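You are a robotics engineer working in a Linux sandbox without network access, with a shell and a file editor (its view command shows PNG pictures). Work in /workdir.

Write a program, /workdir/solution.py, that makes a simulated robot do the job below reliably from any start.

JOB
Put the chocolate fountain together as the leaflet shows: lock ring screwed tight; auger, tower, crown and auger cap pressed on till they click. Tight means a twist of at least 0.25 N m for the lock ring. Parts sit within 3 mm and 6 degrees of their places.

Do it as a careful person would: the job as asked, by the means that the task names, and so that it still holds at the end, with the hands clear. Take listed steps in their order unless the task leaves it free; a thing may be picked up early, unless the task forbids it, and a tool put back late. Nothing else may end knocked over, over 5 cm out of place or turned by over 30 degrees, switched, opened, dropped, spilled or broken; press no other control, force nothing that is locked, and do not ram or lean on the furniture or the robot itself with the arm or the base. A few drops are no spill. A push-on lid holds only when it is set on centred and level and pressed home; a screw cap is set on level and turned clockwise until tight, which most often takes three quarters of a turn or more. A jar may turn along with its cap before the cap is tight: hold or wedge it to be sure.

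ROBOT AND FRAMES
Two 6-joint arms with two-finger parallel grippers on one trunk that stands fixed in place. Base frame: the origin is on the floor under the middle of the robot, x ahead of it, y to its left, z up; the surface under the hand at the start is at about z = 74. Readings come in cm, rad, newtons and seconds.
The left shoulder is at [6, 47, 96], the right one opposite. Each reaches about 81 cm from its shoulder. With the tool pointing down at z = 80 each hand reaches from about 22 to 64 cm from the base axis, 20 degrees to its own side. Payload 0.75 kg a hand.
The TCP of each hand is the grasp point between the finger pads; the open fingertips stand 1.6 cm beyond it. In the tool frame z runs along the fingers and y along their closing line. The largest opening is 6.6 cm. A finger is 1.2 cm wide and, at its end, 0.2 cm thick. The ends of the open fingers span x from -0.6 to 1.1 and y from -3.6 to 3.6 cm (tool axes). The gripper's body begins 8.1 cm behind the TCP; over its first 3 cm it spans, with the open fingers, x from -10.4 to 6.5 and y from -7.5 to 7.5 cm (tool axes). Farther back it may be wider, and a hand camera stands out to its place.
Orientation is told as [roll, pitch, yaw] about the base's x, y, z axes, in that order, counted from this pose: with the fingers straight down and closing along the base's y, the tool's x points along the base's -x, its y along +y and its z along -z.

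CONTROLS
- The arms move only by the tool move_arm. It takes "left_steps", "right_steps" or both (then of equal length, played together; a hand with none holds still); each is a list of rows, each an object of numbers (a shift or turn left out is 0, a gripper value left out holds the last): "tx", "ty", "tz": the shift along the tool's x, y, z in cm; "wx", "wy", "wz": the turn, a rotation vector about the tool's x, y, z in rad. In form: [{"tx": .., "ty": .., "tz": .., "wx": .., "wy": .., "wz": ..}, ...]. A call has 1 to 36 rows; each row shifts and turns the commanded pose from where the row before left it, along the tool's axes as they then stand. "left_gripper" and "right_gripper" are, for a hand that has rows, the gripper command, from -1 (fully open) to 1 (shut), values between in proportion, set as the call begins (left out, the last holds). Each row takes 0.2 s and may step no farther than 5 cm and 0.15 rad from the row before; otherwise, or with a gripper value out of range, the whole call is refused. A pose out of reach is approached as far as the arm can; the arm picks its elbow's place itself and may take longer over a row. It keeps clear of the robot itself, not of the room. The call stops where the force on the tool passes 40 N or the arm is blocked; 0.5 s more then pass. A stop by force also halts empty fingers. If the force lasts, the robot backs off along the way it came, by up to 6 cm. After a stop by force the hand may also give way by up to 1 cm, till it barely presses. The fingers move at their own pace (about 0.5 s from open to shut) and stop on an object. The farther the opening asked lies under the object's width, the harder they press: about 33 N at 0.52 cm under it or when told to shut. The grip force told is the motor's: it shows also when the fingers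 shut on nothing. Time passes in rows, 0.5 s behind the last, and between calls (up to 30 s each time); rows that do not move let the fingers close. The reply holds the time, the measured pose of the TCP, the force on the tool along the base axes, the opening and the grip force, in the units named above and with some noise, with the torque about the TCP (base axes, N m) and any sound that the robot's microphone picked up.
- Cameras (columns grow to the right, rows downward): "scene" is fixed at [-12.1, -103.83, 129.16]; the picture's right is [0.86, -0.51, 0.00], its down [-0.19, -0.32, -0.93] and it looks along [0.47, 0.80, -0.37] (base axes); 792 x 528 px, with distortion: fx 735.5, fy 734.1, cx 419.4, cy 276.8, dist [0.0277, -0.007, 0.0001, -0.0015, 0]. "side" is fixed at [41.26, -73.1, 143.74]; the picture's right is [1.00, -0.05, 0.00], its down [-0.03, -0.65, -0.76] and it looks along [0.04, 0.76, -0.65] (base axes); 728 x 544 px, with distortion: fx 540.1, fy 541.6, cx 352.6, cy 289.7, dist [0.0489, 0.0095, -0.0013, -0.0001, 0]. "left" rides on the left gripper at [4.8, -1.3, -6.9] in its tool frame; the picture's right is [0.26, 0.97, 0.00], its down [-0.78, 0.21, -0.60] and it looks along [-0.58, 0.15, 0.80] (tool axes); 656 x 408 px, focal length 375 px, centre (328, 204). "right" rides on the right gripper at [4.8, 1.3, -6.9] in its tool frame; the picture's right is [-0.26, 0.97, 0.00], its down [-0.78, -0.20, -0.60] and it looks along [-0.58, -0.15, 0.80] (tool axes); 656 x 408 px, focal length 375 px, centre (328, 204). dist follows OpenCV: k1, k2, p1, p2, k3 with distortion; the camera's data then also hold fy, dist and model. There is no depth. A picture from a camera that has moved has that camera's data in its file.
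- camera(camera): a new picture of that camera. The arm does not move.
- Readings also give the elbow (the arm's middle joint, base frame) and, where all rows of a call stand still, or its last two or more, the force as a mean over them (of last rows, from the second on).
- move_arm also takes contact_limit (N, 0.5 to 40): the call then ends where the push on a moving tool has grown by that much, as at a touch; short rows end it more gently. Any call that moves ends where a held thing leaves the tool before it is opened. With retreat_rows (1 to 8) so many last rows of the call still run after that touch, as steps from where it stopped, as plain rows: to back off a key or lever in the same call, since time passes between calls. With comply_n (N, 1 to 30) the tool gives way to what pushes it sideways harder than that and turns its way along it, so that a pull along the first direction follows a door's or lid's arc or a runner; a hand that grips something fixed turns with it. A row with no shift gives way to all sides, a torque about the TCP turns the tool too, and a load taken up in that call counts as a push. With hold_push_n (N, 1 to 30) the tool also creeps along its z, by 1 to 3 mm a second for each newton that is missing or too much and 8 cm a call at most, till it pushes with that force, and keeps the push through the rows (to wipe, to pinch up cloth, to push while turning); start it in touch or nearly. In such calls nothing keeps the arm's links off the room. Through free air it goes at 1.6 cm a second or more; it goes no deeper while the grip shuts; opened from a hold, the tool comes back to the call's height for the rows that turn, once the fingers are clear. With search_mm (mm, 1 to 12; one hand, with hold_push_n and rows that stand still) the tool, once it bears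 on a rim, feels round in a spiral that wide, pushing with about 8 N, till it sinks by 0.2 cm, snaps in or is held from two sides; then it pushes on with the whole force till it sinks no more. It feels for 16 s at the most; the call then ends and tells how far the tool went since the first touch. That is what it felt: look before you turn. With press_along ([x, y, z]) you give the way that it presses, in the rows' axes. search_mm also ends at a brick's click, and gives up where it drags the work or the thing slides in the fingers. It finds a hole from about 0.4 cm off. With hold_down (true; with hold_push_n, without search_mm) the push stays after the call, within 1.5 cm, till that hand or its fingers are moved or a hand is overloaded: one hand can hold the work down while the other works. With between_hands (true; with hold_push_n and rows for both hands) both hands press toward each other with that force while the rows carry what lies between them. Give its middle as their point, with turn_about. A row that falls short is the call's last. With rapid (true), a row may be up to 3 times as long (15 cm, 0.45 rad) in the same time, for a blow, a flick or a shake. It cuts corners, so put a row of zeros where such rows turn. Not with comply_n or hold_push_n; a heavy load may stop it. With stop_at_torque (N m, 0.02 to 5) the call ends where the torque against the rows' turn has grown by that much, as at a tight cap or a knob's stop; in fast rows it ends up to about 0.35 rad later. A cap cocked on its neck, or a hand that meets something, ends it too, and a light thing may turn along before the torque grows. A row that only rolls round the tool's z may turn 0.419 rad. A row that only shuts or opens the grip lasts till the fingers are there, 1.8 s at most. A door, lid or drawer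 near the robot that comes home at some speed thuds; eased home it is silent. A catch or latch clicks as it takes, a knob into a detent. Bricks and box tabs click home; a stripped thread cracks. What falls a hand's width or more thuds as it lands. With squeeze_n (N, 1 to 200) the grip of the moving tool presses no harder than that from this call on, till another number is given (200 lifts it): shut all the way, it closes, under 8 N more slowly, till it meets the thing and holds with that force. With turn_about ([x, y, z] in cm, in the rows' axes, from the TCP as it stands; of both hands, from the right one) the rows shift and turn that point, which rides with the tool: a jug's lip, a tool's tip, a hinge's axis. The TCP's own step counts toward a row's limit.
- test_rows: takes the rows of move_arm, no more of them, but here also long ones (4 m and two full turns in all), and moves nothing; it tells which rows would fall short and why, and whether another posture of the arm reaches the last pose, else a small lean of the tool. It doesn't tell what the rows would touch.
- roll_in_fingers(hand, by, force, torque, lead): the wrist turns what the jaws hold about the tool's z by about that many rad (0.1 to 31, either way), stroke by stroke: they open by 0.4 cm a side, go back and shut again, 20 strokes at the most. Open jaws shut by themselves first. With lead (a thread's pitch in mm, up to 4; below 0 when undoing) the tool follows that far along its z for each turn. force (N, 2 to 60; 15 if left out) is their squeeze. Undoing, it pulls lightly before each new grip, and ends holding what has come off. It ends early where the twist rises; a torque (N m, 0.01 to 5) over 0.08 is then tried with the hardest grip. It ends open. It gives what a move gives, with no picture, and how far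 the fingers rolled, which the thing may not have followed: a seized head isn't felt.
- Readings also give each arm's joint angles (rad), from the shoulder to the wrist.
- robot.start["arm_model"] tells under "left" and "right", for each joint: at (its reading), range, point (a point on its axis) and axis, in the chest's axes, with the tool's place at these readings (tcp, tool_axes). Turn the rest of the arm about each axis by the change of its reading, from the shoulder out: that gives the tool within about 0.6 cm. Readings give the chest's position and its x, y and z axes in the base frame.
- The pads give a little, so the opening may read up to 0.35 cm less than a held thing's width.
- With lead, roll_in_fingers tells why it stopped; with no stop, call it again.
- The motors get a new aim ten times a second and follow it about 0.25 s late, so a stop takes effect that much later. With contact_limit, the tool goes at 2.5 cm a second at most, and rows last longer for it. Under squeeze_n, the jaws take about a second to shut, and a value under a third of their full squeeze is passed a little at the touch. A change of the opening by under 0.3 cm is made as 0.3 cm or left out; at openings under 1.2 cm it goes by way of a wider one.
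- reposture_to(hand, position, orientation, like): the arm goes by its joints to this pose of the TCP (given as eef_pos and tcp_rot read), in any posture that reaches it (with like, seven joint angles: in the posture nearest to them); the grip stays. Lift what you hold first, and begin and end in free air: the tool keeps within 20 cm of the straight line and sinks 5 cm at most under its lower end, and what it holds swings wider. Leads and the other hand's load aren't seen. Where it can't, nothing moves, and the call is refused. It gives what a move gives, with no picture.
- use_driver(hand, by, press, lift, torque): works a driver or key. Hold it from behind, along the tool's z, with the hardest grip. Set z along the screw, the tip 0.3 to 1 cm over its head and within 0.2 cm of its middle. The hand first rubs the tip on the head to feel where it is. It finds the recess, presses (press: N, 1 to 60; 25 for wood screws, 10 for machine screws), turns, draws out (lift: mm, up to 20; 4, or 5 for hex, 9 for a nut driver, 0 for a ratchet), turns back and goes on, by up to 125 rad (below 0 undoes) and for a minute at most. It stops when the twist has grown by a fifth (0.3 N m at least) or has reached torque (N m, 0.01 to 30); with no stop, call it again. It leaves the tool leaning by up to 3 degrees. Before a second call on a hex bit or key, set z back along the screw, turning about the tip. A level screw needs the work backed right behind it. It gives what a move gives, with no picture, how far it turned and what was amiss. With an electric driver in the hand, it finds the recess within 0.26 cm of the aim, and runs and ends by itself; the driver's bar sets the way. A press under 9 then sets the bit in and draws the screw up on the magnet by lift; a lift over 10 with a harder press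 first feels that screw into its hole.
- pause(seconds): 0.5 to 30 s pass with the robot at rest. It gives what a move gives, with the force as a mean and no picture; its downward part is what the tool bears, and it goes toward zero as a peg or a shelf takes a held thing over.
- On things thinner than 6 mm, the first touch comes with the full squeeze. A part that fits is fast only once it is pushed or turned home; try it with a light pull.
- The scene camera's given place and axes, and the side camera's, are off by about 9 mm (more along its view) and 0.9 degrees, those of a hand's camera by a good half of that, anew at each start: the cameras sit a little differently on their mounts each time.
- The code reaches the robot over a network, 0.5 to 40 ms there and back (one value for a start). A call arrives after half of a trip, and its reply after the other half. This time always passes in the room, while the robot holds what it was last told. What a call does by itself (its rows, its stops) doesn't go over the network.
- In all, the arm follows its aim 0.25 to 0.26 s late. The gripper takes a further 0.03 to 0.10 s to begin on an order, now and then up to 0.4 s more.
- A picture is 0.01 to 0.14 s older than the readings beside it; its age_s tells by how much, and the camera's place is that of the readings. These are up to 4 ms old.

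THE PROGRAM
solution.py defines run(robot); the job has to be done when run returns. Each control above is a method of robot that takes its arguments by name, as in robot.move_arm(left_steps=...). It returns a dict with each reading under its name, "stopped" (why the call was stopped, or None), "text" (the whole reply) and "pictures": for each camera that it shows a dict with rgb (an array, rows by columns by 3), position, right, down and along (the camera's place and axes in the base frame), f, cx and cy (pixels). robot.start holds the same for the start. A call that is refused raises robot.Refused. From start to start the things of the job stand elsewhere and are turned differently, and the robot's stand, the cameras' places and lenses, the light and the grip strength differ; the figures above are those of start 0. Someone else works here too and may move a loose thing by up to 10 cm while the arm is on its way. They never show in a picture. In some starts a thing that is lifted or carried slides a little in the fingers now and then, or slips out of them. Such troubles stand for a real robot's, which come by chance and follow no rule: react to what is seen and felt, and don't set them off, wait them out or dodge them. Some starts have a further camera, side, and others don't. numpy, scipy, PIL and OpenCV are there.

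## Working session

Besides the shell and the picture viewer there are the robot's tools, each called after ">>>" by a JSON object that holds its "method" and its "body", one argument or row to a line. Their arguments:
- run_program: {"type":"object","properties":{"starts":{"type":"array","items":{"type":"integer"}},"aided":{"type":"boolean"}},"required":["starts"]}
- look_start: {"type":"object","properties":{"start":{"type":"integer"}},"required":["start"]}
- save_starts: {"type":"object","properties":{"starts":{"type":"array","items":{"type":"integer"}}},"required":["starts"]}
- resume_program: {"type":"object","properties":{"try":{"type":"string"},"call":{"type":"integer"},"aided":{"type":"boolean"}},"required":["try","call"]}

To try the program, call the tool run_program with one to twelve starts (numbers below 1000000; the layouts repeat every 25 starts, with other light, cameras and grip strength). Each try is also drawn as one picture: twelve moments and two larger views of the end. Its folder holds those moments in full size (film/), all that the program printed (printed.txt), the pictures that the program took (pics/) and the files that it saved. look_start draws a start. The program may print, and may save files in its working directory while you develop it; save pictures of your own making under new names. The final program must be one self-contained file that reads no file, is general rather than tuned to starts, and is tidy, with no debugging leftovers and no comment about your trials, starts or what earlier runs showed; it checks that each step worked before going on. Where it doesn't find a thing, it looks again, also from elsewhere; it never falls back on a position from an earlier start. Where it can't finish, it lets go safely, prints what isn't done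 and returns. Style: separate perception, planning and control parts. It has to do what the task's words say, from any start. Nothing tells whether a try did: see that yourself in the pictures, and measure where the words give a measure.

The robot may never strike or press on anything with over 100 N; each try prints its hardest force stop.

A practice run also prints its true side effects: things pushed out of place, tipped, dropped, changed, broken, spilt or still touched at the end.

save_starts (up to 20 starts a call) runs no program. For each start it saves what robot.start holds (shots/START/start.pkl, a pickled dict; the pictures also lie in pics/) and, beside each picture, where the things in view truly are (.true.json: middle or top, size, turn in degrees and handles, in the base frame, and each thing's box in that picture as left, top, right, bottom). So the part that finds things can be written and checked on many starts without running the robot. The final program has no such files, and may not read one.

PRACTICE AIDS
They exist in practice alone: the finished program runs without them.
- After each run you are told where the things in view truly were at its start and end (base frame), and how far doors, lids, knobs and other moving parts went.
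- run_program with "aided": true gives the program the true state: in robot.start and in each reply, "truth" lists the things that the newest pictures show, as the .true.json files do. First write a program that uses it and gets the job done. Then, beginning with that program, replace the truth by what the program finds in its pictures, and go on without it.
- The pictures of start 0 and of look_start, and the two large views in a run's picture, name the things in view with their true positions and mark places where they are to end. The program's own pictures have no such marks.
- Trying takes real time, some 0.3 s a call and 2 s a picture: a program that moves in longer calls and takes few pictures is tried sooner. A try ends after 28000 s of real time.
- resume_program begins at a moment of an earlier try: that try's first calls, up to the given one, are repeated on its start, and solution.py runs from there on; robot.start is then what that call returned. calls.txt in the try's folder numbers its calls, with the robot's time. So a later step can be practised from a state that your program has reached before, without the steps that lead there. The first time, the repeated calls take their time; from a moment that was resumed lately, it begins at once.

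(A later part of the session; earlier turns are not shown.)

```bash
cd /workdir; cat src/4_control.py src/5_job.py
```

```text
# ======================================================================================
# Control
# ======================================================================================

class Rig:
    """The robot with its latest readings."""

    def __init__(self, robot):
        self.robot = robot
        self.chains = {hand: Chain(hand, robot.start) for hand in HANDS}
        self.scene = Scene(self.chains)
        self.model, self.clicks = self.scene.model, 0
        self.note(robot.start)
        self.arms = {hand: Arm(self, hand) for hand in HANDS}

    def note(self, reply):
        self.reply = reply
        self.clicks += any(sound in reply.get("text", "").partition("heard")[2] for sound in ("click", "snap"))
        self.poses = {hand: frame(reply[hand + "_eef_pos"],
                                  Rotation.from_euler("xyz", reply[hand + "_tcp_rot"]).as_matrix() @ DOWNWARD)
                      for hand in HANDS}
        self.joints = {hand: self.chains[hand].refined(np.delete(reply[hand + "_joint angles"], 2), self.poses[hand])
                       for hand in HANDS}
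        self.widths = {hand: reply[hand + "_width"] for hand in HANDS}
        self.model.moved_to(self.joints)
        return reply

    def view(self, hand):
        picture = self.robot.camera(camera=hand)["pictures"][hand]
        return View(hand, Image(picture["rgb"]), self.joints, self.widths)


class Arm:
    """One soft arm. A joint moves only once its aim leads it by enough to overcome its friction."""

    STIFFNESS = np.array([70.0, 230.0, 220.0, 10.0, 100.0, 8.0])
    FRICTION = np.array([0.28, 0.72, 0.52, 0.22, 0.18, 0.38]) * DEG
    SAG = np.array([0, -0.9, -0.6, 0, 0.1, 0]) * DEG
    SAG_RANGE = np.array([0.3, 1.5, 1.1, 0.5, 0.4, 0.15]) * DEG

    def __init__(self, rig, hand):
        self.rig, self.hand, self.chain, self.model = rig, hand, rig.chains[hand], rig.model
        self.aim = rig.poses[hand]
        self.bias, self.band = self.SAG, self.FRICTION

    @property
    def q(self):
        return self.rig.joints[self.hand]

    @property
    def width(self):
        return self.rig.widths[self.hand]

    @property
    def pose(self):
        return self.model.arm(self.hand, self.q)[0]

    @property
    def force(self):
        return np.array(self.rig.reply[self.hand + "_contact_force"])

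    @property
    def twist(self):
        """The torque against a clockwise turn about the vertical, as the wrist's roll feels it."""
        along = self.pose[:3, 2]
        return along @ self.rig.reply[self.hand + "_wrist_torque"] / along[2]

    def send(self, aims, rest=0, **options):
        """Moves the aim through joint angles. Tells whether the arm went through with it."""
        rows = []
        for pose in (self.chain.forward(aim)[0] for aim in aims):
            change = difference(pose, self.aim)
            count = int(max(norm(change[:3]) / 4.5, norm(change[3:]) / 0.14)) + 1
            for _ in range(count):
                row = np.r_[change[:3] @ self.aim[:3, :3], change[3:] @ self.aim[:3, :3]] / count
                rows.append(dict(zip(("tx", "ty", "tz", "wx", "wy", "wz"), row.tolist())))
                self.aim = nudged(self.aim, change / count)
        rows += [{}] * rest
        for first in range(0, len(rows), 36):
            reply = self.rig.note(self.rig.robot.move_arm(**{self.hand + "_steps": rows[first:first + 36]}, **options))
            if reply["stopped"] or "as far as the arm can" in reply["text"]:
                self.aim = self.rig.poses[self.hand]
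                return False
        return True

    def grip(self, opening):
        """Sets the fingers to an opening; at 0 they shut on what is there."""
        if opening and abs(opening - self.width) < 0.1:
            return
        order = float(np.clip(1 - 2 * opening / OPENING, -1, 1))
        self.send([], rest=1, **{self.hand + "_gripper": order})

    def swing(self, q):
        """Goes by the joints through free air, in halves where the robot finds no way for the whole."""
        heading = np.clip((q - self.q) / DEG, -1, 1)
        aim = np.clip(q + self.bias + heading * self.band, Chain.LOW + 0.01, Chain.HIGH - 0.01)
        pose = self.chain.forward(aim)[0]
        angles = Rotation.from_matrix(pose[:3, :3] @ DOWNWARD).as_euler("xyz")
        try:
            reply = self.rig.note(self.rig.robot.reposture_to(
                hand=self.hand, position=pose[:3, 3].tolist(), orientation=angles.tolist(),
                like=np.insert(aim, 2, 0).tolist()))
        except self.rig.robot.Refused:
            return abs(q - self.q).max() > 15 * DEG and self.swing((self.q + q) / 2) and self.swing(q)
        self.aim = self.rig.poses[self.hand] if reply["stopped"] else pose
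        if not reply["stopped"]:
            self.learn(q - self.q, heading * (abs(heading) == 1))
        return not reply["stopped"]

    def learn(self, miss, heading):
        """Corrects each joint's sag and friction by how far it has missed its goal in free air."""
        miss = np.clip(miss, -self.band, self.band) * abs(heading)
        if abs(self.q[4]) < 15 * DEG:  # the two roll joints are in line and stand in for each other
            miss[[3, 5]] = 0
        self.bias = np.clip(self.bias + 0.6 * miss, self.SAG - self.SAG_RANGE, self.SAG + self.SAG_RANGE)
        self.band = np.clip(self.band + 0.25 * miss * heading, 0.5 * self.FRICTION, 1.6 * self.FRICTION)

    def follow(self, path, free=True, lead=0.0, **options):
        """Moves through joint angles, leading each joint that has to move by its friction."""
        start, last, aims = self.q, self.q, []
        for q in path:
            heading = np.sign(q - last) * (abs(q - last) > 1e-6)
            aims.append(q + self.bias + heading * self.band + lead)
            last = q
        done = self.send(aims, **options)
        if done and free:
            stuck = abs(self.q - start) < 0.02 * DEG
            self.learn(path[-1] - self.q + 0.15 * stuck * heading * self.band, heading)
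        return done

    def slide(self, rider, goal, pace=1.2, **options):
        """Takes a frame that rides on the tool straight to a goal."""
        path = self.model.line(self.hand, self.q, rider, goal, pace)
        if path is None:
            raise Setback("a straight move leaves the arm's reach")
        still = abs(path[-1] - self.q) < 0.04 * DEG
        return self.follow([np.where(still, self.q, q) for q in path], **options)

    def settle(self, rider, goal, across, along, turn=0.6 * DEG, tries=10):
        """Brings the rider onto the goal's z axis within tolerances, moving as few joints as will do."""
        tolerance = np.array([across, across, along, turn, turn])
        for attempt in range(tries):
            error, slopes = self.model.miss(self.hand, self.q, rider, upright_on(goal, self.pose @ rider))
            error, slopes = error[:5] / tolerance, slopes[:5] / tolerance[:, None]
            if max(norm(error[:2]), abs(error[2]), norm(error[3:])) < 1 + 0.15 * attempt:
                return True
            scatter = np.linalg.norm(slopes, axis=0) * self.FRICTION * 0.12
            choices = []
            for used in list(itertools.product((0, 1), repeat=6))[1:]:
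                levers = slopes * used
                moves = np.linalg.solve(levers.T @ levers + 100 * np.eye(6), levers.T @ error)
                choices.append((norm(levers @ moves - error) ** 2 + (scatter ** 2 + 0.05) @ used
                                + 100 * moves @ moves, moves))
            if not self.follow([self.q + min(choices, key=lambda choice: choice[0])[1]]):
                return False
        return False

    def lead(self, force, point):
        """How far the joints' aims have to lead for a force (N, base axes) at a point of the tool."""
        return self.chain.jacobian(self.q, apply(self.pose, point))[:3].T @ force / 100 / self.STIFFNESS

    def push(self, force, point, rows=4):
        """Bears on what the tool touches."""
        lead = self.lead(force, point)
        return self.blend(self.q + self.bias + lead + self.band * np.tanh(2 * lead / self.band), rows)

    def wrench(self, rider, goal):
        """Twists what the fingers hold clockwise while bearing down, so that the base stays. Gives the most twist."""
        start, lead, most = self.q, self.lead(-10 * Z, rider[:3, 3]), 0.0
        self.push(-10 * Z, rider[:3, 3])
        for angle in np.arange(2, 13, 2) * DEG:
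            q = self.model.reach(self.hand, start, rider, spun(goal, -angle))
            if q is None or most > 0.6 or not self.send([q + self.bias + lead + self.band * np.tanh(2 * lead / self.band)]):
                break
            most = max(most, self.twist)
        self.blend(self.q + self.bias + (self.chain.refined(self.q, self.aim) - self.q) * [0, 0, 0, 0, 0, 0.5], 3)
        return most

    def relax(self):
        """Takes the aim back to where the arm is, so that it bears on nothing."""
        return self.blend(self.q + self.bias, 3)

    def blend(self, aim, rows):
        last = self.chain.refined(self.q, self.aim)
        return self.send([last + (aim - last) * (k + 1) / rows for k in range(rows)])


# ======================================================================================
# The job
# ======================================================================================

class Job:
    """Works through the leaflet."""

    HOVER = 0.35

    def __init__(self, robot):
        self.rig = Rig(robot)
        self.scene, self.model, self.arms = self.rig.scene, self.rig.model, self.rig.arms
        self.planner = Planner(self.scene)
        for hand in HANDS:
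            image = Image(robot.start["pictures"][hand]["rgb"])
            self.model.mounts[hand], _ = measure_mount(hand, [(image, self.rig.widths[hand])])

    # ---------------------------------------------------------------- looking and moving

    def look(self, hand, names=None):
        self.view = self.rig.view(hand)
        return self.scene.study(self.view, names)

    def room(self, hand, **options):
        return Room(self.scene, hand, [self.arms[OTHER[hand]].q], **options)

    def travel(self, hand, goal):
        arm = self.arms[hand]
        if abs(goal - arm.q).max() < 2 * DEG:
            return
        path = self.planner.route(hand, arm.q, goal, arm.width, self.room(hand))
        if path is None:
            raise Setback(f"the {hand} arm has no clear way")
        for q in path:
            if not arm.swing(q):
                raise Setback(f"the {hand} arm was stopped on its way")

    def go_home(self, hand):
        self.travel(hand, self.planner.overhead(hand, HOME[hand]))

    def survey(self):
        views = []
        for hand in HANDS:
            self.arms[hand].swing(self.planner.overhead(hand, HOME[hand]))
        for hand in HANDS:
            for spot in OVERVIEWS[hand] + [HOME[hand]]:
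                self.arms[hand].swing(self.planner.overhead(hand, spot))
                views.append(self.rig.view(hand))
        self.scene.take_stock(views)

    def watch(self, hand, target, names, postures, unlike=None):
        """Takes a hand to where its camera best sees some parts, clear of the other arm's postures."""
        self.arms[hand].grip(OPENING)
        room = Room(self.scene, hand, postures)
        options = []
        for cost, q, bearing in self.planner.viewpoints(hand, target, 22, (14, 26, 38), room):
            if unlike is not None:
                cost += 2 * np.cos(bearing - unlike) ** 2
            options.append((cost, q, bearing))
        options = [(cost - 3 * np.sqrt(self.scene.outlook(hand, q, self.rig.widths, names)).sum(), q, bearing)
                   for cost, q, bearing in sorted(options, key=lambda option: option[0])[:40]]
        for _, q, bearing in sorted(options, key=lambda option: option[0])[:6]:
            if self.planner.route(hand, self.arms[hand].q, q, OPENING, self.room(hand)):
                self.travel(hand, q)
                return bearing
        raise Setback("there is no place to watch from")

    # ---------------------------------------------------------------- taking a part

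    def take(self, step):
        name, model = step.name, self.model
        ways = self.planner.transfers(step)
        if not ways:
            raise Setback(f"the {name} is out of reach")
        way = ways[0]
        arm, rider = self.arms[way.hand], inverse(way.hold.tool(way.tilt))
        self.go_home(OTHER[way.hand])
        arm.grip(way.hold.opening)
        self.travel(way.hand, way.approach)
        for gap in (2.5, 0):
            if not self.look(way.hand).get(name):
                raise Setback(f"the {name} is not where it was")
            goal = spun(model.pose(name), way.spin)
            arm.slide(rider, shifted(goal, -gap * (goal @ inverse(rider))[:3, 2]))
        self.look(way.hand, [name])
        arm.settle(rider, spun(model.pose(name), way.spin), 0.12, 0.1, 1.2 * DEG, 4)
        arm.grip(step.shut)
        if abs(arm.width - way.hold.width) > 0.6:
            raise Setback(f"the fingers have missed the {name}")
        local = inverse(arm.pose) @ model.pose(name)
        model.place(name, way.hand, arm.pose @ local,
                    Scene.about_grip(local, spread_of((0.15, 0.1, 0.15), (0.03, 0.05, 0.03))))
        arm.slide(None, shifted(arm.pose, Z * LIFT))
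        self.look(way.hand, [name])
        return way

    # ---------------------------------------------------------------- putting it on

    def level(self, name, host, height):
        """The pose that a part has at a height on another part's axis."""
        return upright_on(self.model.pose(host) @ frame(Z * height), self.model.pose(name))

    def height(self, name, host):
        return (inverse(self.model.pose(host)) @ self.model.pose(name))[2, 3]

    def check(self, step, hand):
        """Looks at the part and the fountain with both cameras."""
        names = [step.name, "base", *(name for name, parent in self.model.parents.items() if parent == "base")]
        return [self.look(eye, names) for eye in (hand, OTHER[hand])]

    def bring(self, step, way):
        name, model, hand = step.name, self.model, way.hand
        arm = self.arms[hand]
        room = Room(self.scene, hand)
        _, arrival = min(self.planner.arrivals(step, hand, model.local(name), way.hold.opening, room),
                         key=lambda item: item[0], default=(np.inf, way.arrival))
        self.travel(hand, arrival)
        descent = model.line(hand, arm.q, model.local(name), self.level(name, step.host, step.seat), 4)
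        host, height, _ = step.gates[-1]
        target = apply(model.pose(host), Z * (height + 1))
        heading = np.arctan2(*(target - self.model.camera(hand)[:3, 3])[1::-1])
        self.watch(OTHER[hand], target, [name, host], [arm.q] + descent, heading + np.pi / 2)
        self.check(step, hand)
        arm.slide(model.local(name), self.level(name, "base", self.planner.top(name) + 0.8))
        self.check(step, hand)
        self.watch(OTHER[hand], target, [name, host], [arm.q] + descent, heading)
        self.check(step, hand)
        arm.settle(model.local(name), self.level(name, "base", self.planner.top(name) + 0.8), 0.1, 0.4)

    def thread(self, step, hand, host, height, play):
        """Takes the part through a tight spot."""
        name, model, arm = step.name, self.model, self.arms[hand]
        for attempt in range(5):
            arm.slide(model.local(name), self.level(name, host, height + self.HOVER), pace=0.8)
            for _ in range(2):
                self.check(step, hand)
                arm.settle(model.local(name), self.level(name, host, height + self.HOVER), 0.4 * play, 0.15)
            arm.slide(model.local(name), self.level(name, host, height - 0.8), pace=0.3, free=False)
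            self.check(step, hand)
            if self.height(name, host) < height - 0.3:
                return
        raise Setback(f"the {name} does not go on")

    def press(self, step, hand):
        arm, clicks = self.arms[hand], self.rig.clicks
        point = apply(self.model.local(step.name), Z * SHAPES[step.name].height / 2)
        for force in (6, 11, 16, 21, 26):
            if not arm.push(-Z * force, point) or self.rig.clicks > clicks:
                break
        arm.relax()

    def screw(self, step, way):
        """Turns the lock ring down stroke by stroke until it is tight."""
        name, hand, model, arm = step.name, way.hand, self.model, self.arms[way.hand]
        room, grasp = self.room(hand), inverse(way.hold.tool(way.tilt))
        for _ in range(40):
            rider, goal = model.local(name), self.level(name, "base", self.height(name, "base"))
            stroke = self.planner.arc(hand, arm.q, rider, goal, -1, room)
            arm.push(-8 * Z, rider[:3, 3], rows=2)
            stopped = not arm.follow(stroke, free=False, lead=arm.lead(-8 * Z, rider[:3, 3]), stop_at_torque=0.2)
            arm.relax()
            self.check(step, hand)
            seated = stopped and self.height(name, "base") < step.seat + 0.15
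            rider, goal = model.local(name), self.level(name, "base", self.height(name, "base"))
            arm.grip(way.hold.width + 1.3)
            back = self.planner.arc(hand, arm.q, grasp, goal, 1, room)
            arm.follow(back[:len(back) // 2 + 2] if seated else back)
            arm.settle(grasp, goal, 0.12, 0.12, 1 * DEG, 4)
            arm.grip(0)
            model.place(name, hand, upright_on(goal, arm.pose @ rider), spread_of(0.05, 0.01))
            if seated and arm.wrench(model.local(name), self.level(name, "base", self.height(name, "base"))) > 0.38:
                return
        raise Setback("the lock ring does not get tight")

    def let_go(self, step, way):
        name, model, arm = step.name, self.model, self.arms[way.hand]
        pose = model.pose(name)
        arm.grip(way.hold.opening)
        model.place(name, "base", pose, spread_of((0.06, 0.06, 0.2), 0.015))
        arm.slide(None, backed(arm.pose, STANDOFF))

    def mount(self, step):
        way = self.take(step)
        self.bring(step, way)
        arm = self.arms[way.hand]
        for gate in step.gates:
            self.thread(step, way.hand, *gate)
        arm.slide(self.model.local(step.name), self.level(step.name, step.host, step.seat - 0.2), pace=0.5, free=False)
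        if step.finish == "click":
            self.press(step, way.hand)
        if step.finish == "screw":
            self.screw(step, way)
        self.check(step, way.hand)
        self.let_go(step, way)
        self.check(step, way.hand)

    def run(self):
        self.survey()
        for step in STEPS:
            self.mount(step)


def run(robot):
    Job(robot).run()
```

```bash
cd /workdir; cat dev/rec.py dev/x2.py dev/build.py dev/resume.py dev/show.sh dev/replay.py dev/tools.py; ls runs
```

```text
import pickle,time,traceback,os
np.set_printoptions(linewidth=220,suppress=True,precision=2,floatmode='fixed')
LOG=[]; OUT=open('log.txt','w') if 'OFFLINE' not in globals() else sys.stdout; NOW={}
def log(*a,**k): print(*a,file=OUT,**k); OUT.flush()
def fmt(v,n=2): return '('+' '.join('%.*f'%(n,x) for x in v)+')'
class Recorder:
    def __init__(s,robot): s.robot=robot; s.start=robot.start; s.Refused=robot.Refused; s.n=0; s.pics=0; LOG.append(('start',{},s.strip(robot.start)))
    def strip(s,r): return {k:({c:{a:b for a,b in p.items() if a!='rgb'} for c,p in v.items()} if k=='pictures' else v) for k,v in r.items()}
    def __getattr__(s,name):
        f=getattr(s.robot,name)
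        def g(**kw):
            try: r=f(**kw)
            except s.Refused as e: LOG.append((name,kw,str(e))); log('REFUSED',name,e); raise
            s.n+=1; LOG.append((name,kw,s.strip(r)))
            if name=='camera':
                log(f'  #{s.n} P{s.pics}',kw['camera'][0],end=' '); s.pics+=1
                if 'truth' in r: NOW['truth']=r['truth']
            else:
                h=kw.get('hand') or ('left' if 'left_steps' in kw else 'right')
                extra=[l for l in r['text'].split('\n') if l.strip() and not l.startswith(('stops so far','t:','left_','right_','chest','left joints','right joints'))]
                log(f"  #{s.n} t={r['t']} {name[:4]} {h[0]}{len(kw.get(h+'_steps',[]))}",fmt(r[h+'_eef_pos']),'F'+fmt(r[h+'_contact_force'],0),'T%.2f'%r[h+'_wrist_torque'][2],'w',r[h+'_width'],r[h+'_finger_force'],*extra)
            return r
        return g
TN={'fountain base':'base','fountain basin':'basin','fountain tower':'tower','fountain crown':'crown','auger block':'block'}
def true_rel(name):
    T={TN.get(t['name'],t['name']):t for t in NOW.get('truth',[])}
    if name in T and 'base' in T:
        c=np.array(T[name]['centre'])-T['base']['centre']+[0,0,5-SHAPES[name].height/2]
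        return f" TRUE{fmt(c,1)} tilt {T[name]['tilt']} yaw {T[name]['yaw']} baseyaw {T['base']['yaw']}"
    return ''
def rel(job,name):
    m=job.model; p,b=m.pose(name),m.pose('base')
    return f"{name} mid{fmt(apply(p,SHAPES[name].middle)-b[:3,3]-SHAPES[name].middle)} foot{fmt((p[:3,3]-b[:3,3])[:2])} lean{fmt(np.degrees(p[:2,2]),1)}"+true_rel(name)
def wrap(cls,name,before=None,after=None):
    f=getattr(cls,name)
    def g(s,*a,**k):
        if before: before(s,*a,**k)
        r=f(s,*a,**k)
        if after: after(s,r,*a,**k)
        return r
    setattr(cls,name,g)
Scene.report=lambda s,v,n,f: log(f'{n}:{f.quality:.2f}/{f.count}',end=' ')
wrap(Scene,'study',after=lambda s,r,*a,**k: log('NOT '+str([n for n in r if not r[n]]) if not all(r.values()) else ''))
wrap(Model,'absorb',after=lambda s,r,*a,**k: r and log('(disturbed)',end=' '))
for _n in ('take','bring','thread','press','screw','let_go','mount','watch','survey'):
    if hasattr(Job,_n): wrap(Job,_n,before=lambda s,*a,_n=_n,**k: log('==',_n,*[x.name if isinstance(x,Step) else x for x in a if isinstance(x,(Step,str,float))]))
wrap(Job,'check',after=lambda s,r,step,hand: log('    >',rel(s,step.name)))
wrap(Job,'take',after=lambda s,w,step: log('    took',w.hand,'tilt %.0f cost %.1f'%(np.degrees(w.tilt),w.cost),'local',fmt(difference(s.model.local(step.name),inverse(w.hold.tool(w.tilt)))*[1,1,1,57,57,57])))
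wrap(Arm,'learn',before=lambda s,miss,heading: log('      miss',fmt(np.degrees(miss)),fmt(heading,0)) if NOW.get('v') else None)
def _settled(s,r,rider,goal,*a,**k):
    e=s.model.miss(s.hand,s.q,rider,upright_on(goal,s.pose@rider))[0]; log('    settled',r,fmt(e[:3]),fmt(np.degrees(e[3:5]),1),'q',fmt(np.degrees(s.q),0))
wrap(Arm,'settle',after=_settled)
def recorded(main):
    def run(robot):
        t=time.process_time()
        try: main(Recorder(robot))
        except Exception: log(''.join(l+'\n' for l in traceback.format_exc().split('\n') if l.strip(' ~^') and ', in g' not in l and 'r=f(' not in l)); print(traceback.format_exc()[-100:])
        log('cpu',time.process_time()-t)
        if 'OFFLINE' not in globals(): pickle.dump(LOG,open('log.pkl','wb'))
    return run
def snapshot(job,tag):
    m=job.model
    st=dict(model={k:getattr(m,k) for k in ('mounts','state','covariance','parents','anchors','joints')},heights=np.float16(job.scene.terrain.heights),doubtful=job.scene.doubtful,
        arms={h:{k:v for k,v in vars(a).items() if isinstance(v,(np.ndarray,float,int,bool,type(None)))} for h,a in job.arms.items()},
        reply={k:v for k,v in job.rig.reply.items() if k not in('pictures','truth')},start={k:v for k,v in LOG[0][2].items() if k not in('pictures','truth')},
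        job={k:v for k,v in vars(job).items() if isinstance(v,(set,list,float,int))})
    f='state_%s.pkl'%tag.replace(' ','_')
    if 'OFFLINE' not in globals() and not os.path.exists(f): pickle.dump(st,open(f,'wb'))
wrap(Job,'mount',before=lambda s,step,*a: snapshot(s,step.name))
def restore(blob,first):
    import base64,zlib
    st=pickle.loads(zlib.decompress(base64.b64decode(blob)))
    def init(job,robot):
        robot.start=st['start']; LOG[0]=('start',{},st['start']); job.rig=Rig(robot); job.scene,job.model,job.arms=job.rig.scene,job.rig.model,job.rig.arms; job.planner=Planner(job.scene)
        job.rig.note(st['reply']); vars(job.model).update(st['model']); job.scene.terrain.heights=st['heights'].astype(float); job.scene.doubtful=st['doubtful']; vars(job).update(st['job'])
        for h,a in job.arms.items(): vars(a).update(st['arms'][h])
        job.survey=once(job)
    def once(job):
        def f(): del job.survey
        return f
    Job.__init__=init; NOW['resume']=st; NOW['first']=first
    f=Job.mount; names=[s.name for s in STEPS]
    Job.mount=lambda s,step,*a: f(s,step,*a) if names.index(step.name)>=names.index(first) else True
wrap(Arm,'wrench',after=lambda s,r,*a: log('    WRENCH',r))
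run=recorded(run)
import glob,sys
def build(extra=()):
    s=''.join(open(f).read() for f in sorted(glob.glob('/workdir/src/*.py')))
    return s+''.join('\n\n'+open(f).read() for f in extra)
if __name__=='__main__':
    open('/workdir/solution.py','w').write(build(sys.argv[1:]))
import sys,pickle,base64,zlib,re
from build import build
run,name=sys.argv[1:3]; b=open(f'/workdir/runs/{run}/state_{name.replace(" ","_")}.pkl','rb').read(); t=pickle.loads(b)['reply']['t']
s=build(['/workdir/dev/rec.py']+sys.argv[3:])+f'\nrestore({base64.b64encode(zlib.compress(b))!r},{name!r})\n'
open('/workdir/solution.py','w').write(s)
print(t,[l for l in open(f'/workdir/runs/{run}/calls.txt') if abs(float(re.findall(r'[\d.]+(?= s)',l)[0])-t)<.6] if 0 else '')
for l in open(f'/workdir/runs/{run}/calls.txt'):
    m=re.search(r'(\d+\.\d+)',l)
    if m and abs(float(m.group(1))-t)<0.9: print(l.rstrip()[:100])
#!/bin/bash
# show.sh RUN from-pattern [to-pattern]: the log without pictures and small moves
sed -n "/$2/,/${3:-^cpu}/p" /workdir/runs/$1/log.txt | grep -v "^  #[0-9]* t=[0-9.]* move [lr]1 .*[0-9]$" | grep -v "^  #[0-9]* P.*[0-9] $" | cut -c1-${W:-150}
"""replay.py RUN: replays a run's own program offline and stores the model before each study"""
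import sys,pickle,copy,io,glob,os,cv2,numpy as np
run=sys.argv[1]; src=open(f'/workdir/runs/{run}/solution.py').read()
G={'OFFLINE':1,'sys':type('S',(),{'stdout':io.StringIO()}),'__name__':'sol'}
import types; mod=types.ModuleType('sol'); mod.__dict__.update(G); sys.modules['sol']=mod; G=mod.__dict__
exec(compile(src,'sol','exec'),G)
import tools
SN=[]
def before(s,view,names=None):
    m=s.model; SN.append(dict(p=R.p,hand=view.hand,names=names,joints=view.joints,widths=view.widths,doubtful=set(s.doubtful),model=copy.deepcopy({k:getattr(m,k) for k in ('mounts','state','covariance','parents','anchors','joints')})))
G['wrap'](G['Scene'],'study',before=before)
R=tools.Replay(run)
try: G['run'](R)
except R.End: pass
pickle.dump(SN,open(f'/workdir/runs/{run}/models.pkl','wb')); print(len(SN),'studies, last P',R.p, G['sys'].stdout.getvalue()[-200:])
import sys; sys.path.insert(0,'/workdir/dev')
from build import build
exec(compile(build(),'/workdir/dev/_sol.py','exec')); open('/workdir/dev/_sol.py','w').write(build())
import pickle,time
np.set_printoptions(linewidth=200,suppress=True,precision=2)
TN={'fountain base':'base','fountain basin':'basin','fountain tower':'tower','fountain crown':'crown','auger block':'block'}
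def truths(truth):
    w={}
    for t in truth:
        n=TN.get(t['name'],t['name'])
        if n in SHAPES:
            y,ti=np.radians([t['yaw'],t['tilt']]); a=np.array([np.cos(y)*np.sin(ti),np.sin(y)*np.sin(ti),np.cos(ti)])
            w[n]=frame(np.array(t['centre'])-a*t['size'][2]/2,rotation_onto(Z,a))
    return w
def rpose(r,h): return frame(r[h+'_eef_pos'],Rotation.from_euler('xyz',r[h+'_tcp_rot']).as_matrix()@DOWNWARD)
def rq(chains,r): return {h:chains[h].refined(np.delete(r[h+'_joint angles'],2),rpose(r,h)) for h in HANDS}
def overlay(scene,view,rgb,scale=1):
    im=cv2.resize(np.ascontiguousarray(rgb[...,::-1]),None,fx=scale,fy=scale,interpolation=cv2.INTER_CUBIC); free=scene.unblocked(view)
    m=cv2.resize(np.uint8(~free),None,fx=scale,fy=scale,interpolation=0)>0; im[m]=im[m]*[1,.8,.8]+[0,0,25]
    for n in scene.model.parents:
        if n=='block': continue
        pts=next(scene.tracer(view,n,free)(scene.model.sight(view.hand,n)[0]))[1]
        for u,v in pixels(pts): cv2.circle(im,(int(round((u+.5)*scale-.5)),int(round((v+.5)*scale-.5))),1 if scale>1 else 0,(255,0,255),-1)
    return im[::-1,::-1].copy()
def grid(ims,cols,out='/workdir/dev/v.png',scale=1):
    ims=[cv2.resize(i,None,fx=scale,fy=scale,interpolation=cv2.INTER_AREA) for i in ims]
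    while len(ims)%cols: ims.append(ims[0]*0)
    cv2.imwrite(out,np.vstack([np.hstack(ims[i:i+cols]) for i in range(0,len(ims),cols)]))
def classes(rgb):
    c=Image(rgb).colours; im=np.zeros_like(rgb)+np.uint8([90,0,90])
    for k,col in(('steel',(200,200,200)),('black',(0,0,0)),('table',(0,160,0)),('maroon',(0,0,120)),('gold',(0,200,255)),('red',(0,0,255))): im[c[k]]=col
    return im[::-1,::-1].copy()
import glob,json,os
def load(run):
    L=pickle.load(open(f'/workdir/runs/{run}/log.pkl','rb'))
    files=sorted(glob.glob(f'/workdir/runs/{run}/pics/*.png'),key=lambda f:int(os.path.basename(f).split('_')[0]))
    first=[f for f in files if os.path.basename(f).startswith('000_')]; files=[f for f in files if f not in first]
    files=files[len(files)-sum(n=='camera' and not isinstance(r,str) for n,k,r in L):]
    for name,kw,r in L:
        if name=='start':
            for c,p in r.get('pictures',{}).items():
                if c in HANDS: p['file']=f'/workdir/runs/{run}/pics/000_{c}.png'
        if name=='camera' and not isinstance(r,str) and files: r['pictures'][kw['camera']]['file']=files.pop(0)
    return L
def rgb_of(p): return cv2.imread(p['file'])[...,::-1].copy()
class Replay:
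    """serves the recorded replies in order"""
    class Refused(Exception): pass
    class End(BaseException): pass
    def __init__(s,run,until=10**9):
        s.L=load(run); s.i=0; s.p=-1; s.until=until; s.start=s.fill(s.L[0][2])
    def fill(s,r):
        r=dict(r); r['pictures']={c:dict(p,rgb=rgb_of(p)) if 'file' in p else p for c,p in r.get('pictures',{}).items()}; return r
    def __getattr__(s,name):
        def g(**kw):
            s.i+=1
            if s.i>=len(s.L) or s.i>s.until: raise s.End()
            n,k,r=s.L[s.i]
            if n!=name: print('replay differs at',s.i,n,name); raise s.End()
            if isinstance(r,str): raise s.Refused(r)
            s.p+=name=='camera'
            return s.fill(r)
        return g
def true_start(run):
    k=int(run.split('start')[1])%25; t=[]
    for f in glob.glob(f'/workdir/shots/{k}/**/*.true.json',recursive=True):
        j=json.load(open(f)); t+=j if isinstance(j,list) else j['things']
    return truths(t)

class Run:
    """model snapshots and pictures of a run"""
    def __init__(s,run):
        s.L=load(run); s.cams=[r for n,k,r in s.L if n=='camera']; s.snaps={x['p']:x for x in pickle.load(open(f'/workdir/runs/{run}/models.pkl','rb'))}
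        s.chains={h:Chain(h,s.L[0][2]) for h in HANDS}
    def scene(s,p):
        import copy
        sc=Scene(s.chains); vars(sc.model).update(copy.deepcopy(s.snaps[p]['model'])); sc.doubtful=set(s.snaps[p]['doubtful'])
        sc.report=lambda v,n,f: print(f'{n}:{f.quality:.2f}/{f.count}',end=' '); return sc
    def rgb(s,p): return rgb_of(s.cams[p]['pictures'][s.snaps[p]['hand']])
    def view(s,p): x=s.snaps[p]; return View(x['hand'],Image(s.rgb(p)),x['joints'],x['widths'])
    def truth(s,p): return truths(s.cams[p].get('truth',[]))
def crop(sc,view,rgb,point,half,scale):
    u,v=pixels(apply(inverse(sc.model.camera(view.hand)),point)); u,v=int(655-u),int(407-v); im=np.pad(overlay(sc,view,rgb,scale),((600,600),(600,600),(0,0)))
    raw=np.pad(cv2.resize(np.ascontiguousarray(rgb[::-1,::-1,::-1]),None,fx=scale,fy=scale,interpolation=cv2.INTER_CUBIC),((600,600),(600,600),(0,0)))
    f=lambda a: a[600+(v-half[1])*scale:600+(v+half[1])*scale,600+(u-half[0])*scale:600+(u+half[0])*scale]
    return f(raw),f(im)
def scatter(x,y,c,title,size=250):
    im=np.full((size,size,3),255,np.uint8); lx,hx,ly,hy=min(x.min(),0),max(x.max(),0),min(y.min(),0),max(y.max(),0)
    f=lambda a,b:(int(10+(a-lx)/(hx-lx+1e-9)*(size-20)),int(size-10-(b-ly)/(hy-ly+1e-9)*(size-40)))
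    cv2.line(im,f(lx,0),f(hx,0),(200,200,200)); cv2.line(im,f(0,ly),f(0,hy),(200,200,200))
    for a,b,k in zip(x,y,c): cv2.circle(im,f(a,b),2,(0,0,255) if k>.1 else (255,0,0) if k<-.1 else (120,120,120),-1)
    cv2.putText(im,f'{title} x{lx:.1f}..{hx:.1f} y{ly:.2f}..{hy:.2f}',(2,14),0,.42,(0,0,0)); return im
003_start0
004_start0
005_start0
005_start2
005_start25
006_start0
007_start0
008_start0
008_start1
008_start10
008_start11
008_start13
008_start2
008_start3
008_start4
008_start5
008_start6
008_start7
008_start8
009_start0
009_start1
009_start2
009_start3
010_start0
011_start0
012_start0
013_start0
014_start0
015_start0
016_start0
017_start0
018_start0
019_start0
020_start0
```

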